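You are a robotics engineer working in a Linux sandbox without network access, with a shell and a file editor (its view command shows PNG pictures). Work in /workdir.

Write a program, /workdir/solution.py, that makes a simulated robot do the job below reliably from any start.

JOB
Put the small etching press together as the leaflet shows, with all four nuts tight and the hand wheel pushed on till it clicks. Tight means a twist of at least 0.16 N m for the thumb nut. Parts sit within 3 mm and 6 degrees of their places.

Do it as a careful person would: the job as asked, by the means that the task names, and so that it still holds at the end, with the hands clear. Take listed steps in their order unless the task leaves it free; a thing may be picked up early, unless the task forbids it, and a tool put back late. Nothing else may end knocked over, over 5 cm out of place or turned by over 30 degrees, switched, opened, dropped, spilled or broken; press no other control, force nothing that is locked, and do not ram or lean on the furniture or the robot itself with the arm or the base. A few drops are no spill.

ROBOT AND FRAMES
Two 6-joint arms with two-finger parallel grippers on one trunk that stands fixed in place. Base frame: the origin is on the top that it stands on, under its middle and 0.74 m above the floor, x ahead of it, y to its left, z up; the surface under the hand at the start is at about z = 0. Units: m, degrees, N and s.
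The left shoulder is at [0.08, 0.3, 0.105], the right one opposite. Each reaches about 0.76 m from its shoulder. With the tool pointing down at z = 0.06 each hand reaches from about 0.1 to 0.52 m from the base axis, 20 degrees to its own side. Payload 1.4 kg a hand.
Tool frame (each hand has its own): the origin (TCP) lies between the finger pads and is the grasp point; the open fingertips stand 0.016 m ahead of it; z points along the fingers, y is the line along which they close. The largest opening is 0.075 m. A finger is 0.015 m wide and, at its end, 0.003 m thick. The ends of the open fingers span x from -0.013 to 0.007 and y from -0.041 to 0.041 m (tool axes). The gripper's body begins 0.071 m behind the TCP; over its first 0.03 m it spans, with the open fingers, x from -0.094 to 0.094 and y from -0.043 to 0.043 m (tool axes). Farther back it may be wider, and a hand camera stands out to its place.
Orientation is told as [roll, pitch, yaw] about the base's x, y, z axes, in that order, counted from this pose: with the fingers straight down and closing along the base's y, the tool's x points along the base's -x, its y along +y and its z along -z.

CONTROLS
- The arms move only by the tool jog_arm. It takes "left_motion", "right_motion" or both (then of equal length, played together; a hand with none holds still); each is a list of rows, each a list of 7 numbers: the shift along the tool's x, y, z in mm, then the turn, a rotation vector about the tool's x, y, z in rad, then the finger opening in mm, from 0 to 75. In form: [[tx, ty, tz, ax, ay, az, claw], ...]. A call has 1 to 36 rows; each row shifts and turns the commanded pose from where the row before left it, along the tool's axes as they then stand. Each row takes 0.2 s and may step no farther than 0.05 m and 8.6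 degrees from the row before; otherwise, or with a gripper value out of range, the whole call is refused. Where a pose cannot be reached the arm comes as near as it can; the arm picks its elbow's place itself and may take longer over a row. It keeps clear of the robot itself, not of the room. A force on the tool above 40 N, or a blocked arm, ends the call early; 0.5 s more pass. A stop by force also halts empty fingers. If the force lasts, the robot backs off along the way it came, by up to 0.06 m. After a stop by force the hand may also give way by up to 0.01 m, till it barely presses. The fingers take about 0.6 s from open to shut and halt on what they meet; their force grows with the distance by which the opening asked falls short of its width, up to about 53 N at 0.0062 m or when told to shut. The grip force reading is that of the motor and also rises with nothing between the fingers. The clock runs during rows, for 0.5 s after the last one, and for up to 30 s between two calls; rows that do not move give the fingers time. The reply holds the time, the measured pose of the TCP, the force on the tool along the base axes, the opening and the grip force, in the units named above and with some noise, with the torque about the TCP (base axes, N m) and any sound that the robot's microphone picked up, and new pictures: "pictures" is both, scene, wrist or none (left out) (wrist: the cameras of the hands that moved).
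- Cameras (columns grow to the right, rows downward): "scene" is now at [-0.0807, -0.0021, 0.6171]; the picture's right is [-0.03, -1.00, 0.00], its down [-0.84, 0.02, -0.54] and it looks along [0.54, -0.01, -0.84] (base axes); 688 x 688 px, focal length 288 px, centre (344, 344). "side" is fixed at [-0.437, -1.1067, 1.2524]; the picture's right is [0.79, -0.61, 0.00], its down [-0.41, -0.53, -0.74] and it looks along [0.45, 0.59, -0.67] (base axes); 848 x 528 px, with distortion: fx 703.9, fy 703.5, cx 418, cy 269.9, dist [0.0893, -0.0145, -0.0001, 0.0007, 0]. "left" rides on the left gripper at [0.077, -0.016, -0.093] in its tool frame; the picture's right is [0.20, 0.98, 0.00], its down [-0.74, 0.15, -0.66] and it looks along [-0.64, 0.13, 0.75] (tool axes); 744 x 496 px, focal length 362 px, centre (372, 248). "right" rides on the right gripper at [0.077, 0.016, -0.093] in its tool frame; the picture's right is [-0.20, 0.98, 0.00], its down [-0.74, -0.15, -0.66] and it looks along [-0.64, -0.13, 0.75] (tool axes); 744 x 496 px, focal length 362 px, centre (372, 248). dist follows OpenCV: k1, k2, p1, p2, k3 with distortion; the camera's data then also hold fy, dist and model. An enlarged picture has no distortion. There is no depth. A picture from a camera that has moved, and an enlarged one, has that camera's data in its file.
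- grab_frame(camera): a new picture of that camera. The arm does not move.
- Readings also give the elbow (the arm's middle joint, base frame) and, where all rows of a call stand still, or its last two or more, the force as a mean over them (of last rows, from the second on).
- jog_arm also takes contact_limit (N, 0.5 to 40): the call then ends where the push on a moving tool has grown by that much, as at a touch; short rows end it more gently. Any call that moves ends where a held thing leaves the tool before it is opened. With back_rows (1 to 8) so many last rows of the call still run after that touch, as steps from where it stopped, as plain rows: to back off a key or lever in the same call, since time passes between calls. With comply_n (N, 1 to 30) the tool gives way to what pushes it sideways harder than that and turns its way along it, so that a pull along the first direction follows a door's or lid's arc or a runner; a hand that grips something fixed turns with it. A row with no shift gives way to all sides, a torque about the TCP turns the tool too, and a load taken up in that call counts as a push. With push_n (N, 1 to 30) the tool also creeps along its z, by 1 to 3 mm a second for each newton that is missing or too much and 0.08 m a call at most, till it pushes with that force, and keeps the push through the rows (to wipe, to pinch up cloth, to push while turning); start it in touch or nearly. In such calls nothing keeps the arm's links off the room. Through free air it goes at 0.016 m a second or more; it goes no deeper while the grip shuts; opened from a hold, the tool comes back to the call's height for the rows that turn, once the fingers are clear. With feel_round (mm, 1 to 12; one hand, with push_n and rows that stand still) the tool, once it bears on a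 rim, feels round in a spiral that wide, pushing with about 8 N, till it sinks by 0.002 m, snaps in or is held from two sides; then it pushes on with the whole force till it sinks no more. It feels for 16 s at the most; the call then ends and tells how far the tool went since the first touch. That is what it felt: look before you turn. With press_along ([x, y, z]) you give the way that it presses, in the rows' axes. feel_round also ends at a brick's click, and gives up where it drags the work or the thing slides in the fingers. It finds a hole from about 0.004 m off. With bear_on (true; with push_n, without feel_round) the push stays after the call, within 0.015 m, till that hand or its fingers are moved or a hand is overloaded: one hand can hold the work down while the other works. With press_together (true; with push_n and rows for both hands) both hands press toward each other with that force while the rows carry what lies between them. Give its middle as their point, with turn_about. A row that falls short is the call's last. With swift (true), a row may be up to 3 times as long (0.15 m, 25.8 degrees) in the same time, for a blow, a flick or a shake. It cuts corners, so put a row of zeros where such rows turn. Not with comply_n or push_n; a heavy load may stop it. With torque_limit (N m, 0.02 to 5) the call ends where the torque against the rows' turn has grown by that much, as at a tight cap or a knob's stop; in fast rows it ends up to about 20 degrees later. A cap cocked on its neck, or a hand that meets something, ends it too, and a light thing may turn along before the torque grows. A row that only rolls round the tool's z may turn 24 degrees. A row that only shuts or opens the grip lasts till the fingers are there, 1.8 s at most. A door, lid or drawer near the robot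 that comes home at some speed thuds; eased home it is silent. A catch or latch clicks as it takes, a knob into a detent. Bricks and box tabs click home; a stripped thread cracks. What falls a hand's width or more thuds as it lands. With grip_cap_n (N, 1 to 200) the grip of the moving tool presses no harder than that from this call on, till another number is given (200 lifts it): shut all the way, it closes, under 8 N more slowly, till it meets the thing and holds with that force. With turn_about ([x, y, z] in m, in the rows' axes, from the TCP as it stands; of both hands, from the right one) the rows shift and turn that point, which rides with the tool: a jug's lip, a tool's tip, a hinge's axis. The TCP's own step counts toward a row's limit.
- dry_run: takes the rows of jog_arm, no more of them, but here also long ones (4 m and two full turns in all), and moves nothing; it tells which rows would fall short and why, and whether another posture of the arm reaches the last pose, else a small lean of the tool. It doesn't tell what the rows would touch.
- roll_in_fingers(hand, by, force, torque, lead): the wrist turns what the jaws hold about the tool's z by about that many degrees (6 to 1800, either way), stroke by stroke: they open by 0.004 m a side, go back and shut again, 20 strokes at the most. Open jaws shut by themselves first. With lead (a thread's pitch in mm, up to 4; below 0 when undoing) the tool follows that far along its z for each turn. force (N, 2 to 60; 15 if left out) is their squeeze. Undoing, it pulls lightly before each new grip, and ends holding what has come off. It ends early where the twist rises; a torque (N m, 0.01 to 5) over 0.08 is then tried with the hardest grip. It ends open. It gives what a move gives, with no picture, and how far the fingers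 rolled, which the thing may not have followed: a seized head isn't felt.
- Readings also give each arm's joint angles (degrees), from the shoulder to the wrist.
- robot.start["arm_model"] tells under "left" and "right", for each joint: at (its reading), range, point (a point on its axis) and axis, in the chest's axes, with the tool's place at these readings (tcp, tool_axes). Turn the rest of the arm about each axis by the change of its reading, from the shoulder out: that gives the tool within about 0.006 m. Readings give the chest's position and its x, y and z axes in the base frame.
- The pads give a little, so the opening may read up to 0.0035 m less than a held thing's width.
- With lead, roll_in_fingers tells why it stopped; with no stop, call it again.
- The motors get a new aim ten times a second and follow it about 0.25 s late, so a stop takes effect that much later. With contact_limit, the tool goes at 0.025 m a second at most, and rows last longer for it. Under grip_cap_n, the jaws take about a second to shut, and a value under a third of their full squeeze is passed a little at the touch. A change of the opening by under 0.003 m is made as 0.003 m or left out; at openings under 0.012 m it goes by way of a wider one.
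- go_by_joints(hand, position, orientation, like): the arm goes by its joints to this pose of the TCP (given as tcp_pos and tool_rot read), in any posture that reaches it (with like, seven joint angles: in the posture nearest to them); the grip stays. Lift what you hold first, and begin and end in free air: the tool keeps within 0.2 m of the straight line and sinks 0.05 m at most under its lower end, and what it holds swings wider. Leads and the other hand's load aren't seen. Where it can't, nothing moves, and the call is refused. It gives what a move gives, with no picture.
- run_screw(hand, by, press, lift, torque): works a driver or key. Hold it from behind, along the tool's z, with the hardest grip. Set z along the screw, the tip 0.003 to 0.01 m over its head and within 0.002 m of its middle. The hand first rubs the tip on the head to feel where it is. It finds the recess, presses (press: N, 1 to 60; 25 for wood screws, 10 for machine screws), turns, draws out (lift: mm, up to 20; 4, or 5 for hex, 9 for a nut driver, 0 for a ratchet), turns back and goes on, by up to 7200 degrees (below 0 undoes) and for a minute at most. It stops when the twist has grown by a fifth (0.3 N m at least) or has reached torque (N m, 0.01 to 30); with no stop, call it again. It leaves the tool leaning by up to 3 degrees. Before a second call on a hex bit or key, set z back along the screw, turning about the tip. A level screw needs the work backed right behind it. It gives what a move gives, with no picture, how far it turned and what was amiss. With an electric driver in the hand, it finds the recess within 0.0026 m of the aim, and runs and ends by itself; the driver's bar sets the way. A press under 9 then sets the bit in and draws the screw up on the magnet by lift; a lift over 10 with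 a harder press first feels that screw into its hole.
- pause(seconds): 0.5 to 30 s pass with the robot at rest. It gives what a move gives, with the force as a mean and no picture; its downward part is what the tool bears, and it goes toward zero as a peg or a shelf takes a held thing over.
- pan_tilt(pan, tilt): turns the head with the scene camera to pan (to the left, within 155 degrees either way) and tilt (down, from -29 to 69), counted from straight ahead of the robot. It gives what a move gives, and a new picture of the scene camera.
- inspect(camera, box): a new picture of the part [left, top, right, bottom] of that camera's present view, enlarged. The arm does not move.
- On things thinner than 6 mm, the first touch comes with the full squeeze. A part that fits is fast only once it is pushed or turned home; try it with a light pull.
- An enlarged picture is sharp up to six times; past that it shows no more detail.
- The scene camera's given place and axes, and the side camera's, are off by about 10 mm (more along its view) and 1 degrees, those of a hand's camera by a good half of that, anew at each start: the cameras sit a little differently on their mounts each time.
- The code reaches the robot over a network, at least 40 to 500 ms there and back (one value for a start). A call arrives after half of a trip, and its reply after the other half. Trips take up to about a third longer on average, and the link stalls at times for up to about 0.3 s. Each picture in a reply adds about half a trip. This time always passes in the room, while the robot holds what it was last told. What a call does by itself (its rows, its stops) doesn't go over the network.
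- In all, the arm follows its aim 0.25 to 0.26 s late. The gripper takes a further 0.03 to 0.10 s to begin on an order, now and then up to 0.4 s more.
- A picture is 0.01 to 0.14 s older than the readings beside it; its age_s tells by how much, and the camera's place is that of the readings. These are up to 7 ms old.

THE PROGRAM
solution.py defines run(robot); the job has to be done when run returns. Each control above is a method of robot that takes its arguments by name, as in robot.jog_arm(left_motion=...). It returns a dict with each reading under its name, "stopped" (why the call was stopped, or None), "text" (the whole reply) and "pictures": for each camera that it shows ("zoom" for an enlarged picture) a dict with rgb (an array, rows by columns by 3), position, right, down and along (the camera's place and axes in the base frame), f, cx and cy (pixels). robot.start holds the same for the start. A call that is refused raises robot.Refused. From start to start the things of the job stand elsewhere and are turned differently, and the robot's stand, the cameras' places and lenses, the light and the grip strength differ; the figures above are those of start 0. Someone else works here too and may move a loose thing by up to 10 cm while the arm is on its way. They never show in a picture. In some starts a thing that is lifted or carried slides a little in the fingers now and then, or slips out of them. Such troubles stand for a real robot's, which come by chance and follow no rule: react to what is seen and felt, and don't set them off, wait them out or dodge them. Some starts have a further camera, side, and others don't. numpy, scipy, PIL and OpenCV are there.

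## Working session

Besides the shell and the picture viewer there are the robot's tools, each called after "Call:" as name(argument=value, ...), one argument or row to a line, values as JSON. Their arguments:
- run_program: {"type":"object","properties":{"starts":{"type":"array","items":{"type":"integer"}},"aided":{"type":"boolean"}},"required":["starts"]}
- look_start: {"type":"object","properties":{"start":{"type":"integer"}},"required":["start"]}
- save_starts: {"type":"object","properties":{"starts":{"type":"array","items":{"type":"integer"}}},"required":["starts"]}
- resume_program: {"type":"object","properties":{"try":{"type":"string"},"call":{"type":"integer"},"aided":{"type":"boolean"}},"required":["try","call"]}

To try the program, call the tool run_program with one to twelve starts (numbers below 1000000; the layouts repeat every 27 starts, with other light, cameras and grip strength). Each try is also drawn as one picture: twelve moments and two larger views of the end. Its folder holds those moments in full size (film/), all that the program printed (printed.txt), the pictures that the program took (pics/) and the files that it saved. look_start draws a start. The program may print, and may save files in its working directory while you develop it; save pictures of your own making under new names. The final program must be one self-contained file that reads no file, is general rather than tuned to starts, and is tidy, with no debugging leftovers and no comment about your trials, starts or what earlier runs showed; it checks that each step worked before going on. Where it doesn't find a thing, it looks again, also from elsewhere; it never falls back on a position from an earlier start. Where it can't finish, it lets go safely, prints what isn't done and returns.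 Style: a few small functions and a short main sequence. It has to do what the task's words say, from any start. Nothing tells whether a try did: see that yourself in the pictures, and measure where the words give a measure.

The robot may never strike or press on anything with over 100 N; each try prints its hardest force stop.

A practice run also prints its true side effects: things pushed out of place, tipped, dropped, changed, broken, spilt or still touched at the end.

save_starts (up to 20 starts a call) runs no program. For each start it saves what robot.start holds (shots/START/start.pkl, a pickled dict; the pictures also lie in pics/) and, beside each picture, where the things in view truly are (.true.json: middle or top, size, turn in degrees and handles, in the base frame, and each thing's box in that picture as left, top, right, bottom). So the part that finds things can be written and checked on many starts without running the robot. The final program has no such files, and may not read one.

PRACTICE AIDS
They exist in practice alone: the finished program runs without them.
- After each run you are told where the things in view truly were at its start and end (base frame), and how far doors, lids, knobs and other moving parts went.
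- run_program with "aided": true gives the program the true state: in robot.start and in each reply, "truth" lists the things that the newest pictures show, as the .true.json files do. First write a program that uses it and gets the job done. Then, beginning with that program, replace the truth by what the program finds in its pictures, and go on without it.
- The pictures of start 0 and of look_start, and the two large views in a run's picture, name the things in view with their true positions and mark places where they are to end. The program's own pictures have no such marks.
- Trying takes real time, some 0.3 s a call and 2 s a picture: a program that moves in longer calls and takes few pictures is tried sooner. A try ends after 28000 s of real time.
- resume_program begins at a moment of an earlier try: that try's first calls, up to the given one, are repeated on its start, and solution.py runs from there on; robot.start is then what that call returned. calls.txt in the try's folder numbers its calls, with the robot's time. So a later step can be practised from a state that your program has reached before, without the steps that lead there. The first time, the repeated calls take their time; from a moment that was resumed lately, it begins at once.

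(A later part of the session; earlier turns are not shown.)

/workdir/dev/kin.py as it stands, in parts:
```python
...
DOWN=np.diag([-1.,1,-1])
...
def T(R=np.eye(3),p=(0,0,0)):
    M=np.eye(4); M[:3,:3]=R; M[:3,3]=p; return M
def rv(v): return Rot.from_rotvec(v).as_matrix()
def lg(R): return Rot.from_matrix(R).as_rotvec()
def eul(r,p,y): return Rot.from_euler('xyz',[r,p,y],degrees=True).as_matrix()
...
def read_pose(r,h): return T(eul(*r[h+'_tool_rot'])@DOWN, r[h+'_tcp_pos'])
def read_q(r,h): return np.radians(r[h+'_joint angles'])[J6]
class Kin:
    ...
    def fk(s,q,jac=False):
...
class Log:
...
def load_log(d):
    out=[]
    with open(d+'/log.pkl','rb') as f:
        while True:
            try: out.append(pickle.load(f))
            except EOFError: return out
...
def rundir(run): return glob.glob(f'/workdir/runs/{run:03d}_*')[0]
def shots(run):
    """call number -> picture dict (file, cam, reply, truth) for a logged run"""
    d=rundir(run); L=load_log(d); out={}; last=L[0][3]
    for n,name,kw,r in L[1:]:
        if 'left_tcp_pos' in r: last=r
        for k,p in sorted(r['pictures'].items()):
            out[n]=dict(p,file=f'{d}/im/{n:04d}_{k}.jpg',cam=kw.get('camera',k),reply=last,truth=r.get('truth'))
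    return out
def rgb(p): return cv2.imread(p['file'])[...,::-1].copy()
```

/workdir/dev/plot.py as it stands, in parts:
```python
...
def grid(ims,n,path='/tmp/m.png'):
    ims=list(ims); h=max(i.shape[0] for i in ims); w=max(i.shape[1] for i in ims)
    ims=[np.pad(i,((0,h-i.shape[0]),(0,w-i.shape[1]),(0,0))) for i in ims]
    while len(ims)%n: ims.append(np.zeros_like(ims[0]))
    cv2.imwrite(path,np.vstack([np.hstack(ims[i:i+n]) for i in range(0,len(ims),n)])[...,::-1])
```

```bash
cd /workdir/dev && python3 - <<'EOF'
from kin import *
L=load_log(rundir(6)); st=L[0][3]
for h in ('right','left'):
    cmd=read_pose(st,h); prev=0
    for n,name,kw,r in L[1:]:
        if h+'_motion' not in kw: continue
        for row in kw[h+'_motion']: cmd=cmd@T(rv(row[3:6]),np.array(row[:3])/1e3)
        e=np.linalg.norm((cmd-read_pose(r,h))[:3,3])
        extra=[l for l in r['text'].split('\n') if not l.startswith(('left_','right_','clock','chest','head','left joints','right joints'))]
        if (e>0.015 and prev<0.015) or (extra and n<100): print(h,n,round(e,3),r[h+'_tcp_pos'],r[h+'_tool_rot'],r[h+'_joint angles'],r['stopped'],extra,[k for k in r if not k.startswith(('left_','right_'))])
        prev=e
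EOF
```

```text
right 19 0.038 [0.2264, -0.3109, 0.0769] [0.3, -11.4, 0.4] [-3.7, -24.3, 0.0, 133.6, 59.3, 88.9, -4.0] None ["right hand out of reach, approached as far as the arm can: row 2 (row 2: the arm would meet the robot's body; short by 0.003 m and 1.0 degrees)"] ['stopped', 'text', 'clock', 'right hand out of reach, approached as far as the arm can', "right joints allow a turn about the tool's z of", 'chest position', 'chest axes', 'head pan, tilt', 'truth', 'pictures']
right 31 0.072 [0.3188, -0.2401, 0.1303] [4.5, 8.3, 25.0] [13.3, 16.2, 0.0, 87.0, 85.8, 87.3, -11.6] None ['right hand out of reach, approached as far as the arm can: row 6 (row 6: joint 4 at its end (1 is at the shoulder); short by 0.027 m and 7.0 degrees)'] ['stopped', 'text', 'clock', 'right hand out of reach, approached as far as the arm can', "right joints allow a turn about the tool's z of", 'chest position', 'chest axes', 'head pan, tilt', 'truth', 'pictures']
right 33 0.157 [0.3228, -0.1975, 0.1292] [5.7, 7.7, 30.1] [20.3, 19.6, 0.0, 82.6, 86.3, 85.7, -9.8] None ['right hand out of reach, approached as far as the arm can: row 2 (row 2: joint 4 at its end (1 is at the shoulder); short by 0.01 m and 1.0 degrees)'] ['stopped', 'text', 'clock', 'right hand out of reach, approached as far as the arm can', "right joints allow a turn about the tool's z of", 'chest position', 'chest axes', 'head pan, tilt', 'truth', 'pictures']
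right 37 0.145 [0.3771, -0.2235, 0.1175] [8.2, 2.5, 61.1] [16.9, 26.2, 0.0, 75.0, 86.3, 85.9, -44.3] None ['right hand out of reach, approached as far as the arm can: row 9 (row 9: joint 4 at its end (1 is at the shoulder); short by 0.008 m and 4.0 degrees)'] ['stopped', 'text', 'clock', 'right hand out of reach, approached as far as the arm can', "right joints allow a turn about the tool's z of", 'chest position', 'chest axes', 'head pan, tilt', 'truth', 'pictures']
```

```bash
cd /workdir
cd dev && cat > vis.py <<'EOF'
import numpy as np, cv2
from scipy.spatial import ConvexHull
from scipy.spatial.transform import Rotation
inv=np.linalg.inv
def pose(R=np.eye(3), p=(0,0,0)):
    M=np.eye(4); M[:3,:3]=R; M[:3,3]=p; return M
def rot(v): return Rotation.from_rotvec(v).as_matrix()
def twist(d): return pose(rot(d[3:]), d[:3])
def untwist(M): return np.r_[M[:3,3], Rotation.from_matrix(M[:3,:3]).as_rotvec()]
def apply(M,P): return np.asarray(P)@M[:3,:3].T+M[:3,3]
def box(x,y,z): return [(a,b,c) for a in x for b in y for c in z]
def drum(rings,at=(0,0,0),axis=2,n=32):
    t=np.arange(n)*2*np.pi/n
    P=np.vstack([np.c_[r*np.cos(t),r*np.sin(t),np.full(n,h)] for r,h in rings])
    return np.roll(P,axis-2,1)+at
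class Shape:
    def __init__(s,pieces,step=2.5):
        s.planes=[]; rows=[]; s.corners=[np.array(p,float)/1e3 for p in pieces]
        for k,V in enumerate(s.corners):
            H=ConvexHull(V); s.planes.append(np.unique(H.equations.round(7),axis=0))
            for i,tri in enumerate(H.simplices):
                for j,other in enumerate(H.neighbors[i]):
                    n1,n2=H.equations[[i,other],:3]
                    if other<i or n1@n2>0.9999: continue
                    a,b=V[np.delete(tri,j)]; L=np.linalg.norm(b-a); n=max(1,int(round(L*1e3/step)))
                    rows+=[np.r_[a+(b-a)*(m+.5)/n,(b-a)/L,n1,n2,k] for m in range(n)]
        E=np.array(rows)
        keep=np.ones(len(E),bool)
        for u,v in ((E[:,6:9],E[:,9:12]),(E[:,9:12],E[:,6:9])):
            Q=E[:,:3]+2e-4*(u-.5*v)
            for k,pl in enumerate(s.planes): keep&=(E[:,12]==k)|((Q@pl[:,:3].T+pl[:,3]).max(1)>0)
        s.E=E[keep]
    def hides(s,eye,P):
        D=P-eye; far=1-4e-4/np.linalg.norm(D,axis=1); out=np.zeros(len(P),bool)
        for pl in s.planes:
            den=D@pl[:,:3].T; t=-(pl[:,:3]@eye+pl[:,3]+3e-5)/np.where(np.abs(den)<1e-12,1e-12,den)
            out|=np.maximum(np.where(den<0,t,-9).max(1),0)<np.minimum(np.where(den>=0,t,9).min(1),far)
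        return out
    def edges(s,eye):
        E=s.E; V=eye-E[:,:3]; V/=np.linalg.norm(V,axis=1)[:,None]
        a,b=(E[:,6:9]*V).sum(1),(E[:,9:12]*V).sum(1)
        rim=a*b<0; k=rim|((np.minimum(a,b)>0.15)&((E[:,6:9]*E[:,9:12]).sum(1)<0.8))
        k[k]=~s.hides(eye,E[k,:3]); return E[k],rim[k]
class View:
    def __init__(s,pic,rgb):
        s.rgb=rgb; s.f=pic['f']; s.c=np.array([pic['cx'],pic['cy']])-.5
        s.pose=pose(Rotation.from_matrix(np.c_[pic['right'],pic['down'],pic['along']]).as_matrix(),pic['position'])
        s.img=cv2.GaussianBlur(np.sqrt(rgb.astype(np.float32)),(0,0),0.8)
    def px(s,C): return C[:,:2]/np.maximum(C[:,2:],1e-3)*s.f+s.c
    def outline(s,shape,M,blockers=()):
        """M: shape in camera axes"""
        E,rim=shape.edges(inv(M)[:3,3]); C=apply(M,E[:,:3]); u=s.px(C)
        k=(C[:,2]>0.02)&(u>4).all(1)&(u<np.array(s.rgb.shape[1::-1])-5).all(1)
        for sh,B in blockers:
            W=inv(B); k[k]=~sh.hides(W[:3,3],apply(W,C[k]))
        E,C,u=E[k],C[k],u[k]
        t=s.px(C+1e-4*E[:,3:6]@M[:3,:3].T)-u; t/=np.linalg.norm(t,axis=1)[:,None]+1e-12
        return E,u,t[:,::-1]*[1,-1],rim[k]
    def probe(s,u,n,reach):
        d=np.arange(-reach-1,reach+1.01,.5,dtype=np.float32); t=n[:,::-1]*[1,-1]
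        prof=0
        for side in (-1.5,0,1.5):
            Q=((u+side*t)[:,None]+d[:,None]*n[:,None]).astype(np.float32)
            prof=prof+cv2.remap(s.img,Q[...,0],Q[...,1],cv2.INTER_LINEAR,borderMode=cv2.BORDER_REPLICATE)/3
        g=np.linalg.norm(prof[:,2:]-prof[:,:-2],axis=2); d=d[2:-2]
        a,b,c=g[:,:-2],g[:,1:-1],g[:,2:]
        val=np.where((b>=a)&(b>c),np.sqrt(b),0)*np.exp(-.5*(d/(.7*reach))**2); i=val.argmax(1); r=np.arange(len(u))
        a,b,c=a[r,i],b[r,i],c[r,i]
        return d[i]+.25*(a-c)/np.minimum(a-2*b+c,-1e-6), np.where(val[r,i]>0,b,0)
def fit(view,shape,M,blockers=(),reaches=(12,8,5,3,3,2),prior=(.02,.02,.02,.2,.2,.2)):
    M0=M
    for reach in reaches:
        E,u,n,rim=view.outline(shape,M,blockers)
        d,g=view.probe(u,n,reach); goal=u+d[:,None]*n; w0=np.clip((g-.15)/.6,0,1)
        for it in range(4):
            P=E[:,:3]; u=view.px(apply(M,P)); r=((goal-u)*n).sum(1)
            J=np.stack([((view.px(apply(M@twist(e*1e-5),P))-u)*n).sum(1)/1e-5 for e in np.eye(6)],1)
            w=w0/(1+(r/(.3*reach))**2)**2/(.5*reach)**2; W=1/np.square(prior)
            M=M@twist(np.linalg.solve(J.T@(J*w[:,None])+np.diag(W),J.T@(w*r)-W*untwist(inv(M0)@M)))
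    return M,float(np.mean((np.abs(r)<1.2)&(g>.3))),dict(E=E,u=u,n=n,r=r,w=w,goal=goal,J=J)
def seek(view,shape,M,blockers=(),reach=60):
    E,u,n,rim=view.outline(shape,M,blockers); k=np.where(rim)[0]; k=k[::max(1,len(k)//300)]
    im=cv2.GaussianBlur(view.img,(0,0),1.2)[::2,::2]; gx,gy=cv2.Sobel(im,-1,1,0)/16,cv2.Sobel(im,-1,0,1)/16; R=reach//2
    mag=np.sqrt((gx**2+gy**2).sum(2)); maps=[]
    for a in np.arange(12)*np.pi/12:
        g=np.linalg.norm(gx*np.cos(a)+gy*np.sin(a),axis=2)
        maps.append(np.pad((g/(mag+1e-3))**6*mag/(mag+.3),R,mode='constant',constant_values=.1))
    S=0
    for (x,y),b in zip((u[k]/2).round().astype(int),(np.arctan2(n[k,1],n[k,0])*12/np.pi).round().astype(int)%12): S=S+maps[b][y:y+2*R+1,x:x+2*R+1]
    y,x=np.unravel_index(S.argmax(),S.shape); c=u[k].mean(0)
    a,b=np.r_[c-view.c,view.f],np.r_[c+2*np.array([x-R,y-R])-view.c,view.f]
    return pose(rot(np.cross(a,b)/np.linalg.norm(a)/np.linalg.norm(b)))@M
def draw(view,items,scale=2,crop=None,blockers=()):
    im=cv2.resize((255*(view.rgb/255.)**.6).astype(np.uint8),None,fx=scale,fy=scale,interpolation=cv2.INTER_CUBIC); U=[]
    for sh,M in items:
        E,u,n,rim=view.outline(sh,M,blockers); U.append(u)
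        for p,r in zip(u,rim): cv2.circle(im,tuple(int(v) for v in ((p+.5)*scale-.5)*16),16,(255,0,0) if r else (0,255,0),-1,cv2.LINE_AA,4)
    if crop is not None:
        U=np.vstack(U)*scale; a=np.maximum(U.min(0)-crop,0).astype(int); b=(U.max(0)+crop).astype(int); im=im[a[1]:b[1],a[0]:b[0]]
    return im
EOF
cat > fm.py <<'EOF'
from vis import *
FP=dict(bx=100,by=55,bz=8,cy0=33,cy1=47,slot=5.5,top=80,xt=37,xb=44,ch=4,sx=26,sy=40,sr=3,st=100,ux0=75,ux1=85,uy=33,uz=40,lz=45,ly=29,sb=20)
def frame_pieces(bx,by,bz,cy0,cy1,slot,top,xt,xb,ch,sx,sy,sr,st,ux0,ux1,uy,uz,lz,ly,sb):
    P=[box((-bx,bx),(-by,by),(0,bz))]
    for a in (1,-1):
        P.append(box((a*ux0,a*ux1),(-uy,uy),(bz,uz))); P.append(box((-slot,slot),(a*cy0,a*cy1),(bz,sb)))
        for b in (1,-1):
            P.append([(a*x,b*y,z) for y in (cy0,cy1) for x,z in ((slot,bz),(xb,bz),(xt,top),(slot+ch,top),(slot,top-ch))])
            P.append(drum([(sr,top),(sr,st-2),(sr-1.5,st)],(a*sx,b*sy,0),n=16))
            P.append(box((a*ux0,a*ux1),(b*ly,b*uy),(uz,lz)))
    return P
EOF
python3 - <<'EOF'
from kin import *; from plot import *; from fm import *
S=shots(6); F=Shape(frame_pieces(**FP)); W=T(eul(0,0,-142),[0.338,0.038,0])
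ims=[]
for n,sc in ((1,1.6),(71,3)):
    v=View(S[n],rgb(S[n])); M=inv(v.pose)@W; M=seek(v,F,M); M,sc_,_=fit(v,F,M); print(n,sc_,untwist(inv(v.pose)@W@inv(M)).round(4))
    ims.append(draw(v,[(F,M)],sc,20))
grid(ims,2)
EOF
```

```text
1 0.5008818342151675 [-0.     -0.0022 -0.0146 -0.017   0.0005 -0.0175]
71 0.5356435643564357 [-0.0024 -0.001  -0.0034  0.0172  0.0171 -0.0386]
```

View /tmp/m.png

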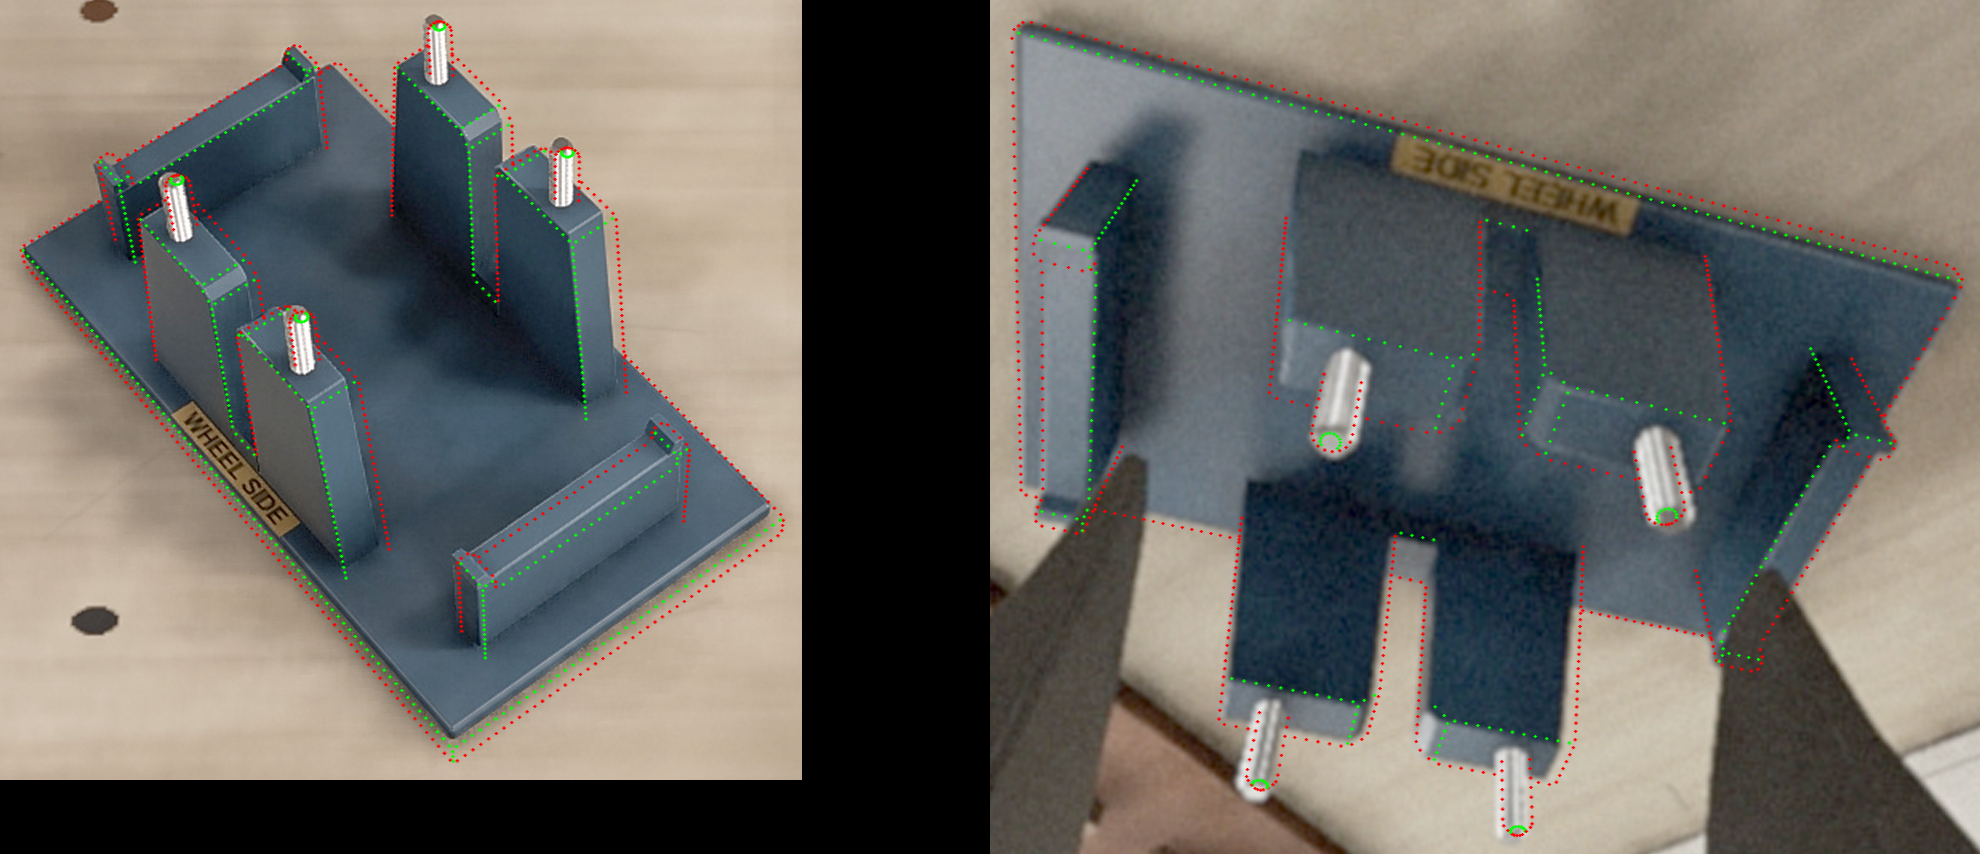

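```bash
cd /workdir/dev && cat > mot.py <<'EOF'
from kin import *
PLAY=np.radians([.45,1.25,1.1,1.1,1.1,.9])
class Arm:
    def __init__(s,robot,h):
        s.r=robot; s.h=h; s.K=Kin(pickle.load(open('/workdir/shots/0/start.pkl','rb')),h); s.claw=robot.start[h+'_width']*1e3 if robot.start[h+'_grasp_force']<5 else 0
        s.claw=min(s.claw,75); s.read(robot.start); s.cmd=s.q.copy(); s.lo,s.hi=(s.K.lim+np.radians([2.5,-2.5])).T
    def read(s,r): s.last=r; s.q=s.K.ik(read_pose(r,s.h),read_q(r,s.h)); s.pose=s.K.fk(s.q)
    def ik(s,G,q=None):
        q=(s.q if q is None else q).copy(); W=np.array([1,1,1,.03,.03,.03])
        for i in range(80):
            M,J=s.K.fk(q,True); e=W*np.r_[G[:3,3]-M[:3,3],lg(G[:3,:3]@M[:3,:3].T)]; J=J*W[:,None]
            step=lambda J:np.linalg.solve(J.T@J+1e-7*np.eye(6),J.T@e)
            d=step(J); free=~(((q>=s.hi)&(d>0))|((q<=s.lo)&(d<0)))
            if not free.all(): d=step(J*free)
            q=np.clip(q+d*min(1,.3/(np.abs(d).max()+1e-12)),s.lo,s.hi)
            if np.abs(d).max()<1e-6: break
        return q
    def send(s,cmds,**kw):
        steps=[]; prev=s.cmd
        for c in cmds:
            D=inv(s.K.fk(prev))@s.K.fk(c); n=int(max(np.linalg.norm(D[:3,3])/.04,np.linalg.norm(lg(D[:3,:3]))/.135))+1
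            steps+=list(np.linspace(prev,c,n+1)[1:]); prev=c
        for i in range(0,len(steps),36):
            part=steps[i:i+36]; P=[s.K.fk(c) for c in [s.cmd]+part]
            rows=[np.r_[D[:3,3]*1e3,lg(D[:3,:3]),s.claw].tolist() for D in (inv(a)@b for a,b in zip(P,P[1:]))]
            r=s.r.jog_arm(**{s.h+'_motion':rows},**kw); s.read(r); s.cmd=part[-1]
            short=[l for l in r['text'].split('\n') if 'out of reach' in l]
            if r['stopped'] or short: print('CUT',r['stopped'],short); s.cmd=s.q.copy(); return False
        return True
    def follow(s,path,**kw):
        lead=s.cmd-s.q; anchor=s.q.copy(); cmds=[]
        for q in path:
            way=np.sign(q-anchor)*(np.abs(q-anchor)>np.radians(.1))
            lead=np.where(way==0,lead,way*np.clip(way*lead,.85*PLAY,1.6*PLAY)); anchor=np.where(way==0,anchor,q); cmds.append(anchor+lead)
        return s.send(cmds,**kw)
    def swing(s,G,**kw):
        q=s.ik(G,s.K.q0); n=int(np.abs((q-s.q)/[.07,.07,.07,.1,.1,.12]).max())+2
        return s.follow([s.q+(q-s.q)*u for u in .5-.5*np.cos(np.linspace(0,np.pi,n+1)[1:])],**kw)
    def line(s,G,step=0.015,**kw):
        D=inv(s.pose)@G; v=lg(D[:3,:3]); n=int(max(np.linalg.norm(D[:3,3])/step,np.linalg.norm(v)/.1))+1; path=[s.q]
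        for u in np.arange(1,n+1)/n: path.append(s.ik(s.pose@T(rv(v*u),D[:3,3]*u),path[-1]))
        return s.follow(path[1:],**kw)
    def grip(s,w,**kw): s.claw=w; return s.send([s.cmd],**kw)
    def show(s,tag=''):
        r=s.last;h=s.h; print(tag,r[h+'_tcp_pos'],r[h+'_tool_rot'],r[h+'_ft_force'],r[h+'_width'],r[h+'_grasp_force'],r['stopped'] or '')
def down(p,yaw,out=0): return T(eul(0,0,yaw)@eul(0,-out,0)@DOWN,p)
def tr(robot,name): return [(t['centre'],t['yaw'],t['tilt']) for t in robot.truth if t['name']==name]
EOF
cat > ../solution.py <<'EOF'
import sys; sys.path.insert(0,'/workdir/dev')
from mot import *
def run(robot):
    robot=Log(robot); L,R=Arm(robot,'left'),Arm(robot,'right')
    def pic(c): robot.grab_frame(camera=c); print('pic',robot.n,c)
    L.swing(down([0.25,0.25,0.16],-30)); R.swing(down([0.25,-0.2,0.16],30)); R.show()
    L.swing(down([0.22,0.08,0.2],-90,50)); L.show()
    for yaw,w in ((0,75),(0,0),(90,0),(90,40),(45,40)):
        R.swing(down([0.2,-0.1,0.11],yaw)); R.grip(w); pic('left'); pic('right')
    L.swing(down([0.25,0.25,0.16],-30))
    for v in [([0.25,-0.06,0.15],45,0),([0.22,0.0,0.145],10,3),([0.33,-0.09,0.15],90,0),([0.3,0.0,0.16],50,15),([0.33,0.03,0.15],30,22),([0.35,-0.02,0.14],110,12),([0.25,-0.1,0.13],100,0),([0.2,-0.06,0.13],-10,0)]:
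        R.claw=75; R.swing(down(*v)); pic('right')
    R.swing(down([0.275,-0.011,0.135],128)); R.grip(45)
    for z in (0.085,0.045):
        G=down([0.275,-0.011,z],128)
        for i in range(4):
            R.line(G); print((R.pose-G)[:3,3].round(4)*1e3,np.degrees(R.q-R.ik(G)).round(2))
    pic('right'); R.grip(0); R.show('grip')
    for z in (0.05,0.06,0.07):
        R.line(down([0.275,-0.011,z],128),step=.004); pic('right'); R.show(tr(robot,'press frame'))
    R.line(down([0.275,-0.011,0.045],128),step=.004); R.show()
    for x in (0.25,0.22,0.19):
        R.line(down([x,-0.011+(x-0.275)*0.5,0.045],128),step=0.005); pic('right'); R.show(tr(robot,'press frame'))
    R.grip(45); R.line(down([0.19,-0.06,0.14],128))
EOF
```

```text
(no output)
```

Call:
run_program(
  starts=[0],
  aided=true,
)

```text
start 0: the program ran to its end; ended at 104 s after 67 calls; force stops 0; side effects: none; picture: runs/007_start0/film.png
truly, at the start (base frame, m): press frame middle [0.338, 0.038, 0.05], turned -142.0 degrees; lower roller middle [0.325, 0.25, 0.019], turned -93.0 degrees; bed plate middle [0.449, 0.314, 0.016], turned -93.0 degrees; felt pad middle [0.295, -0.19, 0.015], turned -90.0 degrees; top roller middle [0.32, 0.325, 0.019], turned -93.0 degrees; bearing bar middle [0.375, -0.17, 0.016], turned -90.0 degrees; bearing bar middle [0.44, -0.17, 0.016], turned -90.0 degrees; thumb nut middle [0.475, -0.396, 0.007], turned -137.0 degrees; thumb nut middle [0.355, -0.453, 0.007], turned 162.0 degrees; thumb nut middle [0.466, -0.269, 0.012], turned -141.0 degrees; thumb nut middle [0.4, -0.367, 0.009], turned 139.0 degrees; hand wheel middle [0.259, -0.312, 0.02], turned -92.0 degrees; roller tray middle [0.374, 0.318, 0.007], turned -93.0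 degrees; fittings tray middle [0.365, -0.23, 0.008], turned -90.0 degrees; yellow t-shirt middle [0.603, -0.371, 0.032], its own corners (two of the hem, then the upper outer ends) [[0.524, -0.375, 0.001], [0.596, -0.367, 0.001], [0.652, -0.469, 0.001], [0.548, -0.294, 0.001]], the middle of its top edge [0.687, -0.393, 0.005], 21% lying open; fern print tea towel middle [0.614, 0.472, 0.029], its own corners [[0.506, 0.504, 0.001], [0.582, 0.408, 0.001], [0.649, 0.411, 0.001], [0.599, 0.562, 0.001]], 22% lying open
truly, at the end (base frame, m): press frame middle [0.288, 0.021, 0.05], turned -143.0 degrees; lower roller middle [0.325, 0.25, 0.019], turned -93.0 degrees; bed plate middle [0.449, 0.314, 0.016], turned -93.0 degrees; felt pad middle [0.295, -0.19, 0.015], turned -90.0 degrees; top roller middle [0.32, 0.325, 0.019], turned -93.0 degrees; bearing bar middle [0.375, -0.17, 0.016], turned -90.0 degrees; bearing bar middle [0.44, -0.17, 0.016], turned -90.0 degrees; thumb nut middle [0.475, -0.396, 0.007], turned -137.0 degrees; thumb nut middle [0.355, -0.453, 0.007], turned 162.0 degrees; thumb nut middle [0.466, -0.269, 0.012], turned -141.0 degrees; thumb nut middle [0.4, -0.367, 0.009], turned 139.0 degrees; hand wheel middle [0.259, -0.312, 0.02], turned -92.0 degrees; roller tray middle [0.374, 0.318, 0.007], turned -93.0 degrees; fittings tray middle [0.365, -0.23, 0.008], turned -90.0 degrees; press leaflet middle [0.62, 0.04, 0.133], turned -90.0 degrees; fern print tea towel middle [0.614, 0.472, 0.029], its own corners [[0.506, 0.504, 0.001], [0.582, 0.408, 0.001], [0.649, 0.411, 0.001], [0.599, 0.562, 0.001]], 22% lying open
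 [0.2509, -0.2013, 0.1596] [0.0, 0.4, 29.9] [6.9, 3.5, 4.0] 0.0752 0.0 
 [0.2177, 0.083, 0.199] [-0.2, -49.4, -89.7] [4.9, -0.6, 4.7] 0.0752 0.0 
pic 6 left
pic 7 right
pic 10 left
pic 11 right
pic 14 left
pic 15 right
pic 18 left
pic 19 right
pic 22 left
pic 23 right
pic 26 right
pic 28 right
pic 30 right
pic 32 right
pic 34 right
pic 36 right
pic 38 right
pic 40 right
[-2.4 -1.8 -0.7] [ 0.15  0.08  0.08  0.56 -0.08  0.15]
[ 1.8  1.7 -2.1] [-0.11  0.08  0.33 -0.95  0.   -0.01]
[-0.5  0.5 -1.6] [ 0.09  0.17  0.12 -0.11 -0.07 -0.41]
[-1.3 -0.2 -0.7] [ 0.13 -0.01  0.18  0.02 -0.07  0.03]
[-1.1 -2.1  1.3] [-0.06 -0.16 -0.06  0.62 -0.06  0.25]
[ 1.   0.9 -0. ] [-0.1  -0.02 -0.01 -0.33 -0.07  0.1 ]
[-1.5  0.3 -0.9] [ 0.17  0.01  0.18 -0.04 -0.17 -0.24]
[-0.2 -1.5 -0.9] [-0.03 -0.08  0.36 -0.11  0.15  0.07]
pic 51 right
grip [0.2744, -0.0129, 0.0444] [0.4, 0.3, 127.7] [-4.6, -6.4, 0.6] 0.01 53.0 
pic 54 right
[([0.338, 0.038, 0.05], -142.0, 0)] [0.274, -0.013, 0.0457] [0.5, 0.1, 127.8] [-1.2, -2.2, -5.4] 0.01 52.4 
pic 56 right
[([0.339, 0.039, 0.052], -142.0, 1)] [0.2747, -0.0126, 0.0498] [0.7, -0.3, 127.7] [-4.9, -8.6, -14.6] 0.01 52.7 
pic 58 right
[([0.338, 0.039, 0.054], -142.0, 2)] [0.2737, -0.0123, 0.0544] [0.9, -0.1, 128.1] [-0.5, -6.3, -17.9] 0.01 52.7 
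 [0.2725, -0.012, 0.0446] [0.7, -0.1, 128.1] [1.8, 2.1, 5.6] 0.01 53.1 
pic 61 right
[([0.336, 0.038, 0.05], -142.0, 0)] [0.2698, -0.0128, 0.0454] [-4.2, 0.5, 127.7] [10.5, 9.7, 2.8] 0.0104 53.2 
pic 63 right
[([0.319, 0.032, 0.05], -142.0, 0)] [0.249, -0.0189, 0.0459] [-7.8, 0.2, 127.5] [14.6, 11.7, -3.5] 0.0112 52.9 
pic 65 right
[([0.289, 0.021, 0.05], -142.0, 0)] [0.2191, -0.0281, 0.0473] [-9.3, -1.0, 127.2] [13.8, 11.2, -3.2] 0.0112 52.9
```

```bash
cd /workdir
cd dev && python3 - <<'EOF'
from kin import *; from plot import *
S=shots(7)
grid([(255*(rgb(S[n])/255.)**.6).astype(np.uint8)[:400,100:700] for n in (6,10,14,18,22,51)],3)
EOF
```

```text
(no output)
```

View /tmp/m.png

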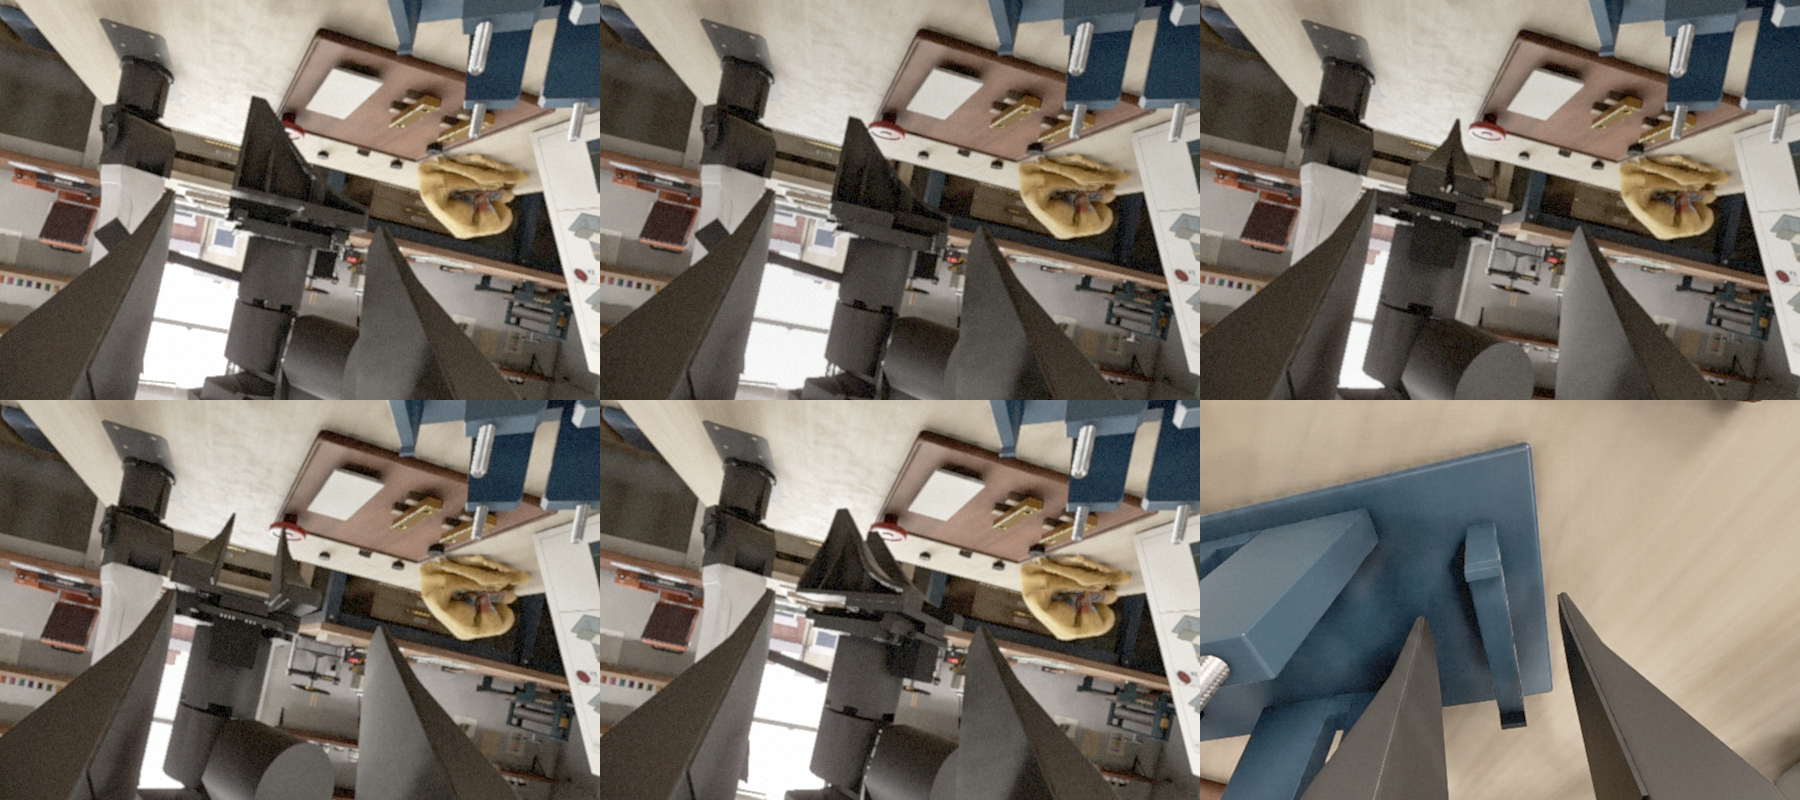

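```bash
cd /workdir/dev && python3 - <<'EOF'
s=open('vis.py').read()
s=s.replace("rows+=[np.r_[a+(b-a)*(m+.5)/n,(b-a)/L,n1,n2,k] for m in range(n)]","rows+=[np.r_[a+(b-a)*(m+.5)/n,(b-a)/L,n1,n2,k,np.delete(tri,j)+sum(map(len,s.corners[:k])),(m+.5)/n] for m in range(n)]")
open('vis.py','w').write(s)
EOF
cat > pfit.py <<'EOF'
from kin import *; from plot import *; from vis import *
def pfit(build,P,free,obs,reaches=(8,6,5,4,3,3,2,2),pprior=(.02,.02,.02,.2,.2,.2),sig=3.,step=2.5):
    """obs: list of [view, M, blockers]; joint fit of shape parameters and poses"""
    P=dict(P); P0=dict(P); M0=[o[1] for o in obs]; n=len(free)
    for reach in reaches:
        sh=Shape(build(**P),step); V=np.vstack(sh.corners)
        dV=[(np.vstack([np.array(p,float) for p in build(**{**P,k:P[k]+.01})])/1e3-V) for k in free]
        H=np.eye(n)/sig**2; b=-np.array([P[k]-P0[k] for k in free])/sig**2; keep=[]; sc=[]
        for o,m0 in zip(obs,M0):
            v,M,bl=o[:3]; pr=o[3] if len(o)>3 else pprior
            E,u,nn,rim=v.outline(sh,M,bl); d,g=v.probe(u,nn,reach); w=np.clip((g-.15)/.6,0,1)/(1+(d/(.35*reach))**2)**2/(.5*reach)**2
            X=E[:,:3]; ia,ib,t=E[:,13].astype(int),E[:,14].astype(int),E[:,15:16]
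            J=np.stack([((v.px(apply(M@twist(e*1e-5),X))-u)*nn).sum(1)/1e-5 for e in np.eye(6)],1)
            G=np.stack([((v.px(apply(M,X+D[ia]*(1-t)+D[ib]*t))-u)*nn).sum(1)/.01 for D in dV],1)
            W=1/np.square(pr); A=inv(J.T@(J*w[:,None])+np.diag(W)); B=J.T@(G*w[:,None]); c=J.T@(w*d)-W*untwist(inv(m0)@M)
            H+=G.T@(G*w[:,None])-B.T@A@B; b+=G.T@(w*d)-B.T@A@c; keep.append((A,B,c)); sc.append(np.mean((np.abs(d)<1.2)&(g>.3)))
        x=np.linalg.solve(H,b)
        for k,dx in zip(free,x): P[k]+=1.3*dx
        for o,(A,B,c) in zip(obs,keep): o[1]=o[1]@twist(1.3*A@(c-B@x))
    print('scores',np.round(sc,2)); print({k:(round(float(P[k]),2)) for k in P})
    return P
def mount(p,h): return inv(read_pose(p['reply'],h))@View(p,np.zeros((4,4,3),np.uint8)).pose
def rough_fingers(p):
    h=p['cam']
    if h not in('left','right'): return []
    w=p['reply'][h+'_width']*500
    return [(Shape([[(x,s*(w+y),z) for x,y,z in box((-12,7),(-1,4),(17,))+box((-45,10),(-1,26),(-52,))+box((-90,12),(-1,26),(-75,))] for s in (1,-1)],50),inv(mount(p,h)))]
EOF
cat > f1.py <<'EOF'
from pfit import *; from fm import *
FP.update(bz=10,uz=42,lz=46,top=78,sy=39,cy0=32,cy1=46)
F=Shape(frame_pieces(**FP)); W=T(eul(0,0,-142),[0.338,0.038,0]); obs=[]; keys=[]
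for run,ns in ((6,(1,65,67,69,71,73,75,77,79)),(7,(26,28,30,32,34,36,38,40))):
    S=shots(run)
    for n in ns:
        v=View(S[n],rgb(S[n])); bl=rough_fingers(S[n]); M=seek(v,F,inv(v.pose)@W,bl); obs.append([v,fit(v,F,M,bl)[0],bl]); keys.append((run,n))
P=pfit(frame_pieces,FP,[k for k in FP if k not in('bx',)],obs,(10,8,8,6,6,5,5,4,4,4,3,3,3,3,2,2,2))
pickle.dump((P,keys,[o[1] for o in obs]),open('f1.pkl','wb'))
F=Shape(frame_pieces(**P))
grid([draw(obs[i][0],[(F,obs[i][1])],s,20,obs[i][2]) for i,s in ((0,1.5),(11,2.6))],2)
S=shots(6)
grid([cv2.resize((255*(rgb(S[n])/255.)**.5).astype(np.uint8)[160:,40:660],None,fx=1.5,fy=1.5,interpolation=cv2.INTER_CUBIC) for n in (82,90)],2,'/tmp/m2.png')
EOF
python3 f1.py
```

```text
scores [0.8  0.77 0.84 0.83 0.77 0.79 0.76 0.77 0.76 0.81 0.82 0.83 0.63 0.57 0.84 0.83 0.64]
{'bx': 100.0, 'by': 55.08, 'bz': 0.11, 'cy0': 35.05, 'cy1': 46.47, 'slot': 5.82, 'top': 72.48, 'xt': 35.57, 'xb': 43.52, 'ch': 2.58, 'sx': 25.94, 'sy': 40.78, 'sr': 3.38, 'st': 95.0, 'ux0': 74.72, 'ux1': 84.55, 'uy': 33.46, 'uz': 32.97, 'lz': 37.6, 'ly': 30.62, 'sb': 14.67}
```

View /tmp/m.png

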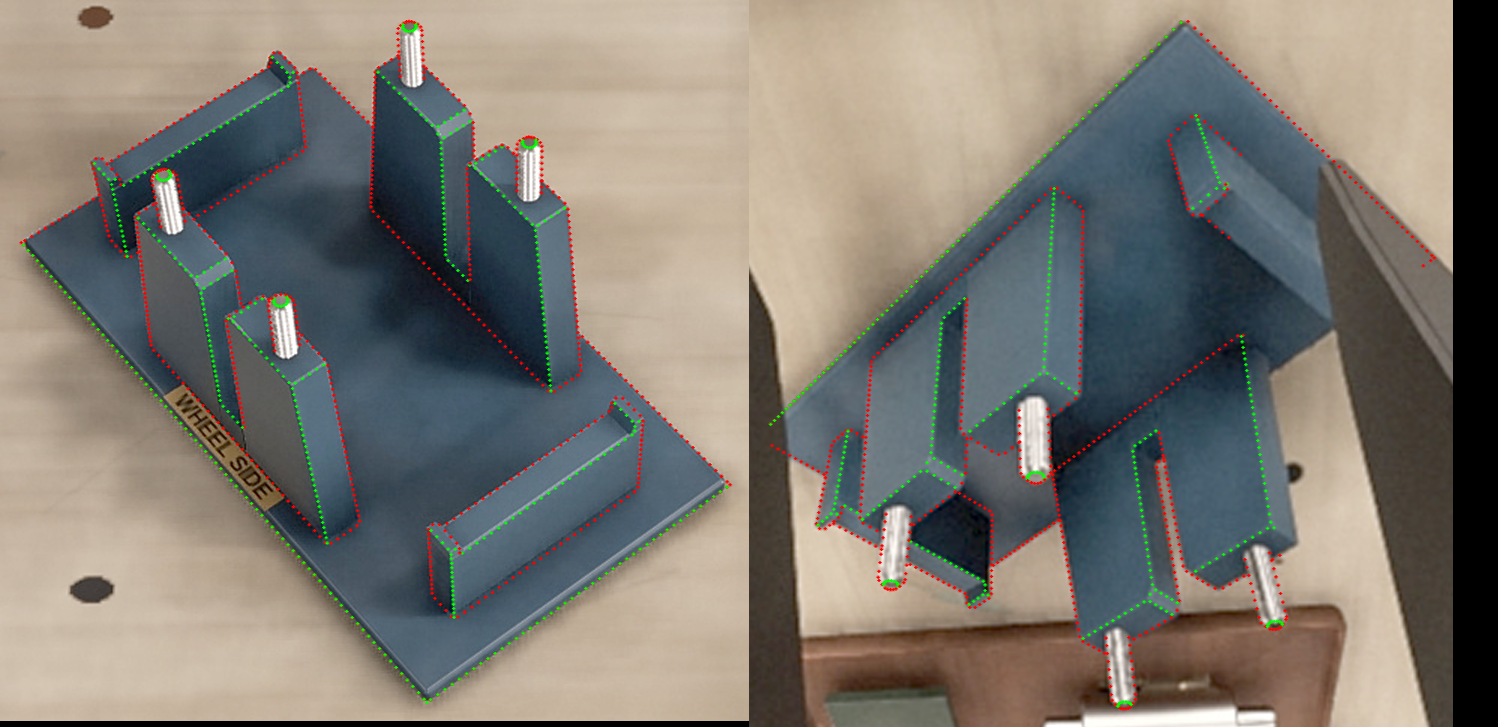

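View /tmp/m2.png

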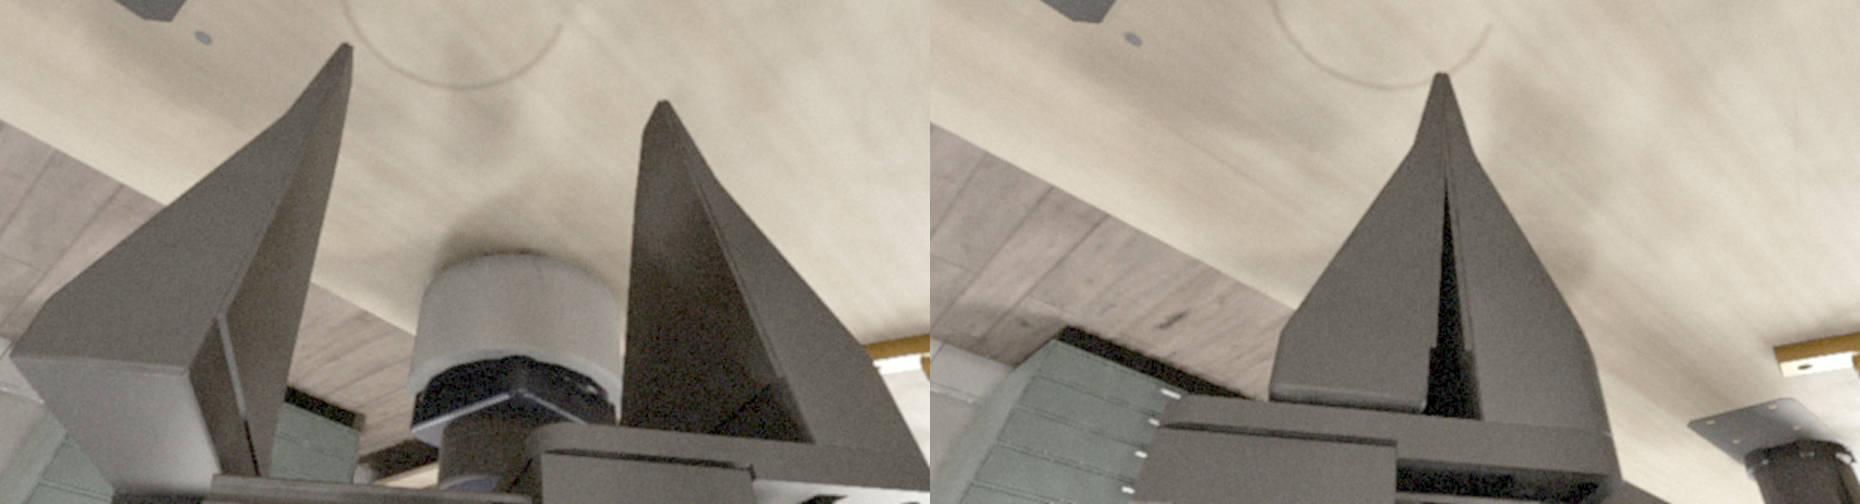

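```bash
cd /workdir/dev && cat > f2.py <<'EOF'
from pfit import *; from fm import *
S=shots(6)
def tri(a,b,s):
    out=[]
    for n,(X,Y),w in ((82,a,.0376),(90,b,0)):
        p=S[n]; M=mount(p,'left'); d=M[:3,:3]@np.r_[(40+X/1.5-372)/p['f'],(160+Y/1.5-248)/p['f'],1]; d/=np.linalg.norm(d)
        out.append((np.eye(3)-np.outer(d,d),M[:3,3]-[0,s*w,0]))
    return (np.linalg.solve(sum(A for A,o in out),sum(A@o for A,o in out))*1e3).round(1)
for nm,a,b,s in (('tip-',(347,44),(508,73),-1),('tip+',(664,101),(514,73),1),('kink-',(283,122),(483,155),-1),('kink+',(718,178),(546,158),1),('sh-',(48,300),(352,328),-1),('sh+',(866,353),(650,330),1),('otop',(12,352),(340,392),-1),('itop',(189,367),(495,408),-1),('pad-',(220,313),(500,347),-1),('pad+',(778,378),(538,350),1)):
    print(nm,tri(a,b,s))
print(mount(S[82],'left').round(4)); print(mount(S[53],'right').round(4))
P,keys,Ms=pickle.load(open('f1.pkl','rb'))
for k in ('bz','top','st','uz','lz','sb'): P[k]+=5
P.update(bz=5,st=100,ly=29)
obs=[]
for (run,n),M in zip(keys,Ms):
    p=shots(run)[n]; obs.append([View(p,rgb(p)),M@T(p=[0,0,-.005]),rough_fingers(p)])
P=pfit(frame_pieces,P,[k for k in FP if k not in('bx','st')],obs,(3,3,3,3,2,2,2,2,2))
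pickle.dump((P,keys,[o[1] for o in obs]),open('f2.pkl','wb'))
W=T(eul(0,0,-142),[0.338,0.038,0])
for (run,n),o in zip(keys,obs):
    C=W@inv(o[1]); p=shots(run)[n]
    print(run,n,p['cam'],((C-o[0].pose)[:3,3]*1e3).round(1),np.degrees(lg(C[:3,:3]@o[0].pose[:3,:3].T)).round(2))
EOF
python3 f2.py
```

```text
tip- [ 4.   1.3 12.8]
tip+ [ 5.1  2.3 10.8]
kink- [  4.6  -4.3 -17.1]
kink+ [  4.    8.8 -14.1]
sh- [  4.9 -21.7 -55.9]
sh+ [  4.6  22.6 -50.8]
otop [  4.9 -21.5 -63.6]
itop [  5.4  -1.8 -63.9]
pad- [  4.9  -1.1 -55.9]
pad+ [  4.7   4.4 -56.2]
[[ 0.2029 -0.7377 -0.644   0.0762]
 [ 0.9792  0.153   0.1333 -0.016 ]
 [ 0.0002 -0.6576  0.7534 -0.0939]
 [ 0.      0.      0.      1.    ]]
[[-0.2026 -0.7392 -0.6423  0.078 ]
 [ 0.9793 -0.1534 -0.1323  0.0167]
 [-0.0007 -0.6558  0.7549 -0.0929]
 [ 0.      0.      0.      1.    ]]
scores [0.79 0.73 0.79 0.79 0.72 0.81 0.79 0.79 0.82 0.8  0.82 0.79 0.66 0.6  0.85 0.72 0.63]
{'bx': 100.0, 'by': 55.06, 'bz': 5.22, 'cy0': 35.01, 'cy1': 46.46, 'slot': 5.84, 'top': 77.51, 'xt': 35.5, 'xb': 43.58, 'ch': 2.57, 'sx': 25.94, 'sy': 40.76, 'sr': 3.38, 'st': 100.0, 'ux0': 74.65, 'ux1': 84.51, 'uy': 33.47, 'uz': 38.07, 'lz': 42.68, 'ly': 30.55, 'sb': 19.73}
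6 1 scene [-10.8   2.6  20.7] [-0.45  1.2   0.15]
6 65 left [-3.8 -2.6 -2.1] [-0.66  0.67  3.12]
6 67 left [ 1.8 -4.3 -0.5] [-0.1   0.76  2.91]
6 69 left [-8.8  1.6 -3. ] [-0.55  0.94  3.17]
6 71 left [-5.1 -0.6 -1.6] [-0.34  1.05  3.12]
6 73 left [-5.6 -1.7 -2.4] [-0.57  1.69  2.34]
6 75 left [ 4.7 -2.9 -0.9] [-0.26  0.41  2.55]
6 77 left [-6.7  0.5 -2.6] [-1.45  1.48  2.45]
6 79 left [-2.  -2.5 -2.2] [-0.91  0.65  2.85]
7 26 right [10.4 -0.9 -7.6] [-2.69 -1.04  0.17]
7 28 right [ 9.1 -7.6 -9.7] [-2.59 -0.45  0.08]
7 30 right [ 9.6  5.8 -4.8] [-2.41 -0.78  0.06]
7 32 right [  6.2  -8.9 -12.3] [-0.9  -2.42 -0.1 ]
7 34 right [ 3.3 -1.1  3.3] [-3.93  0.58 -1.76]
7 36 right [ 8.   8.2 -4.3] [-2.72 -0.6  -0.03]
7 38 right [11.2  6.9 -3.7] [-3.13 -0.62  0.08]
7 40 right [ 5.8 -7.3 -5.6] [-2.7   0.87  0.69]
```

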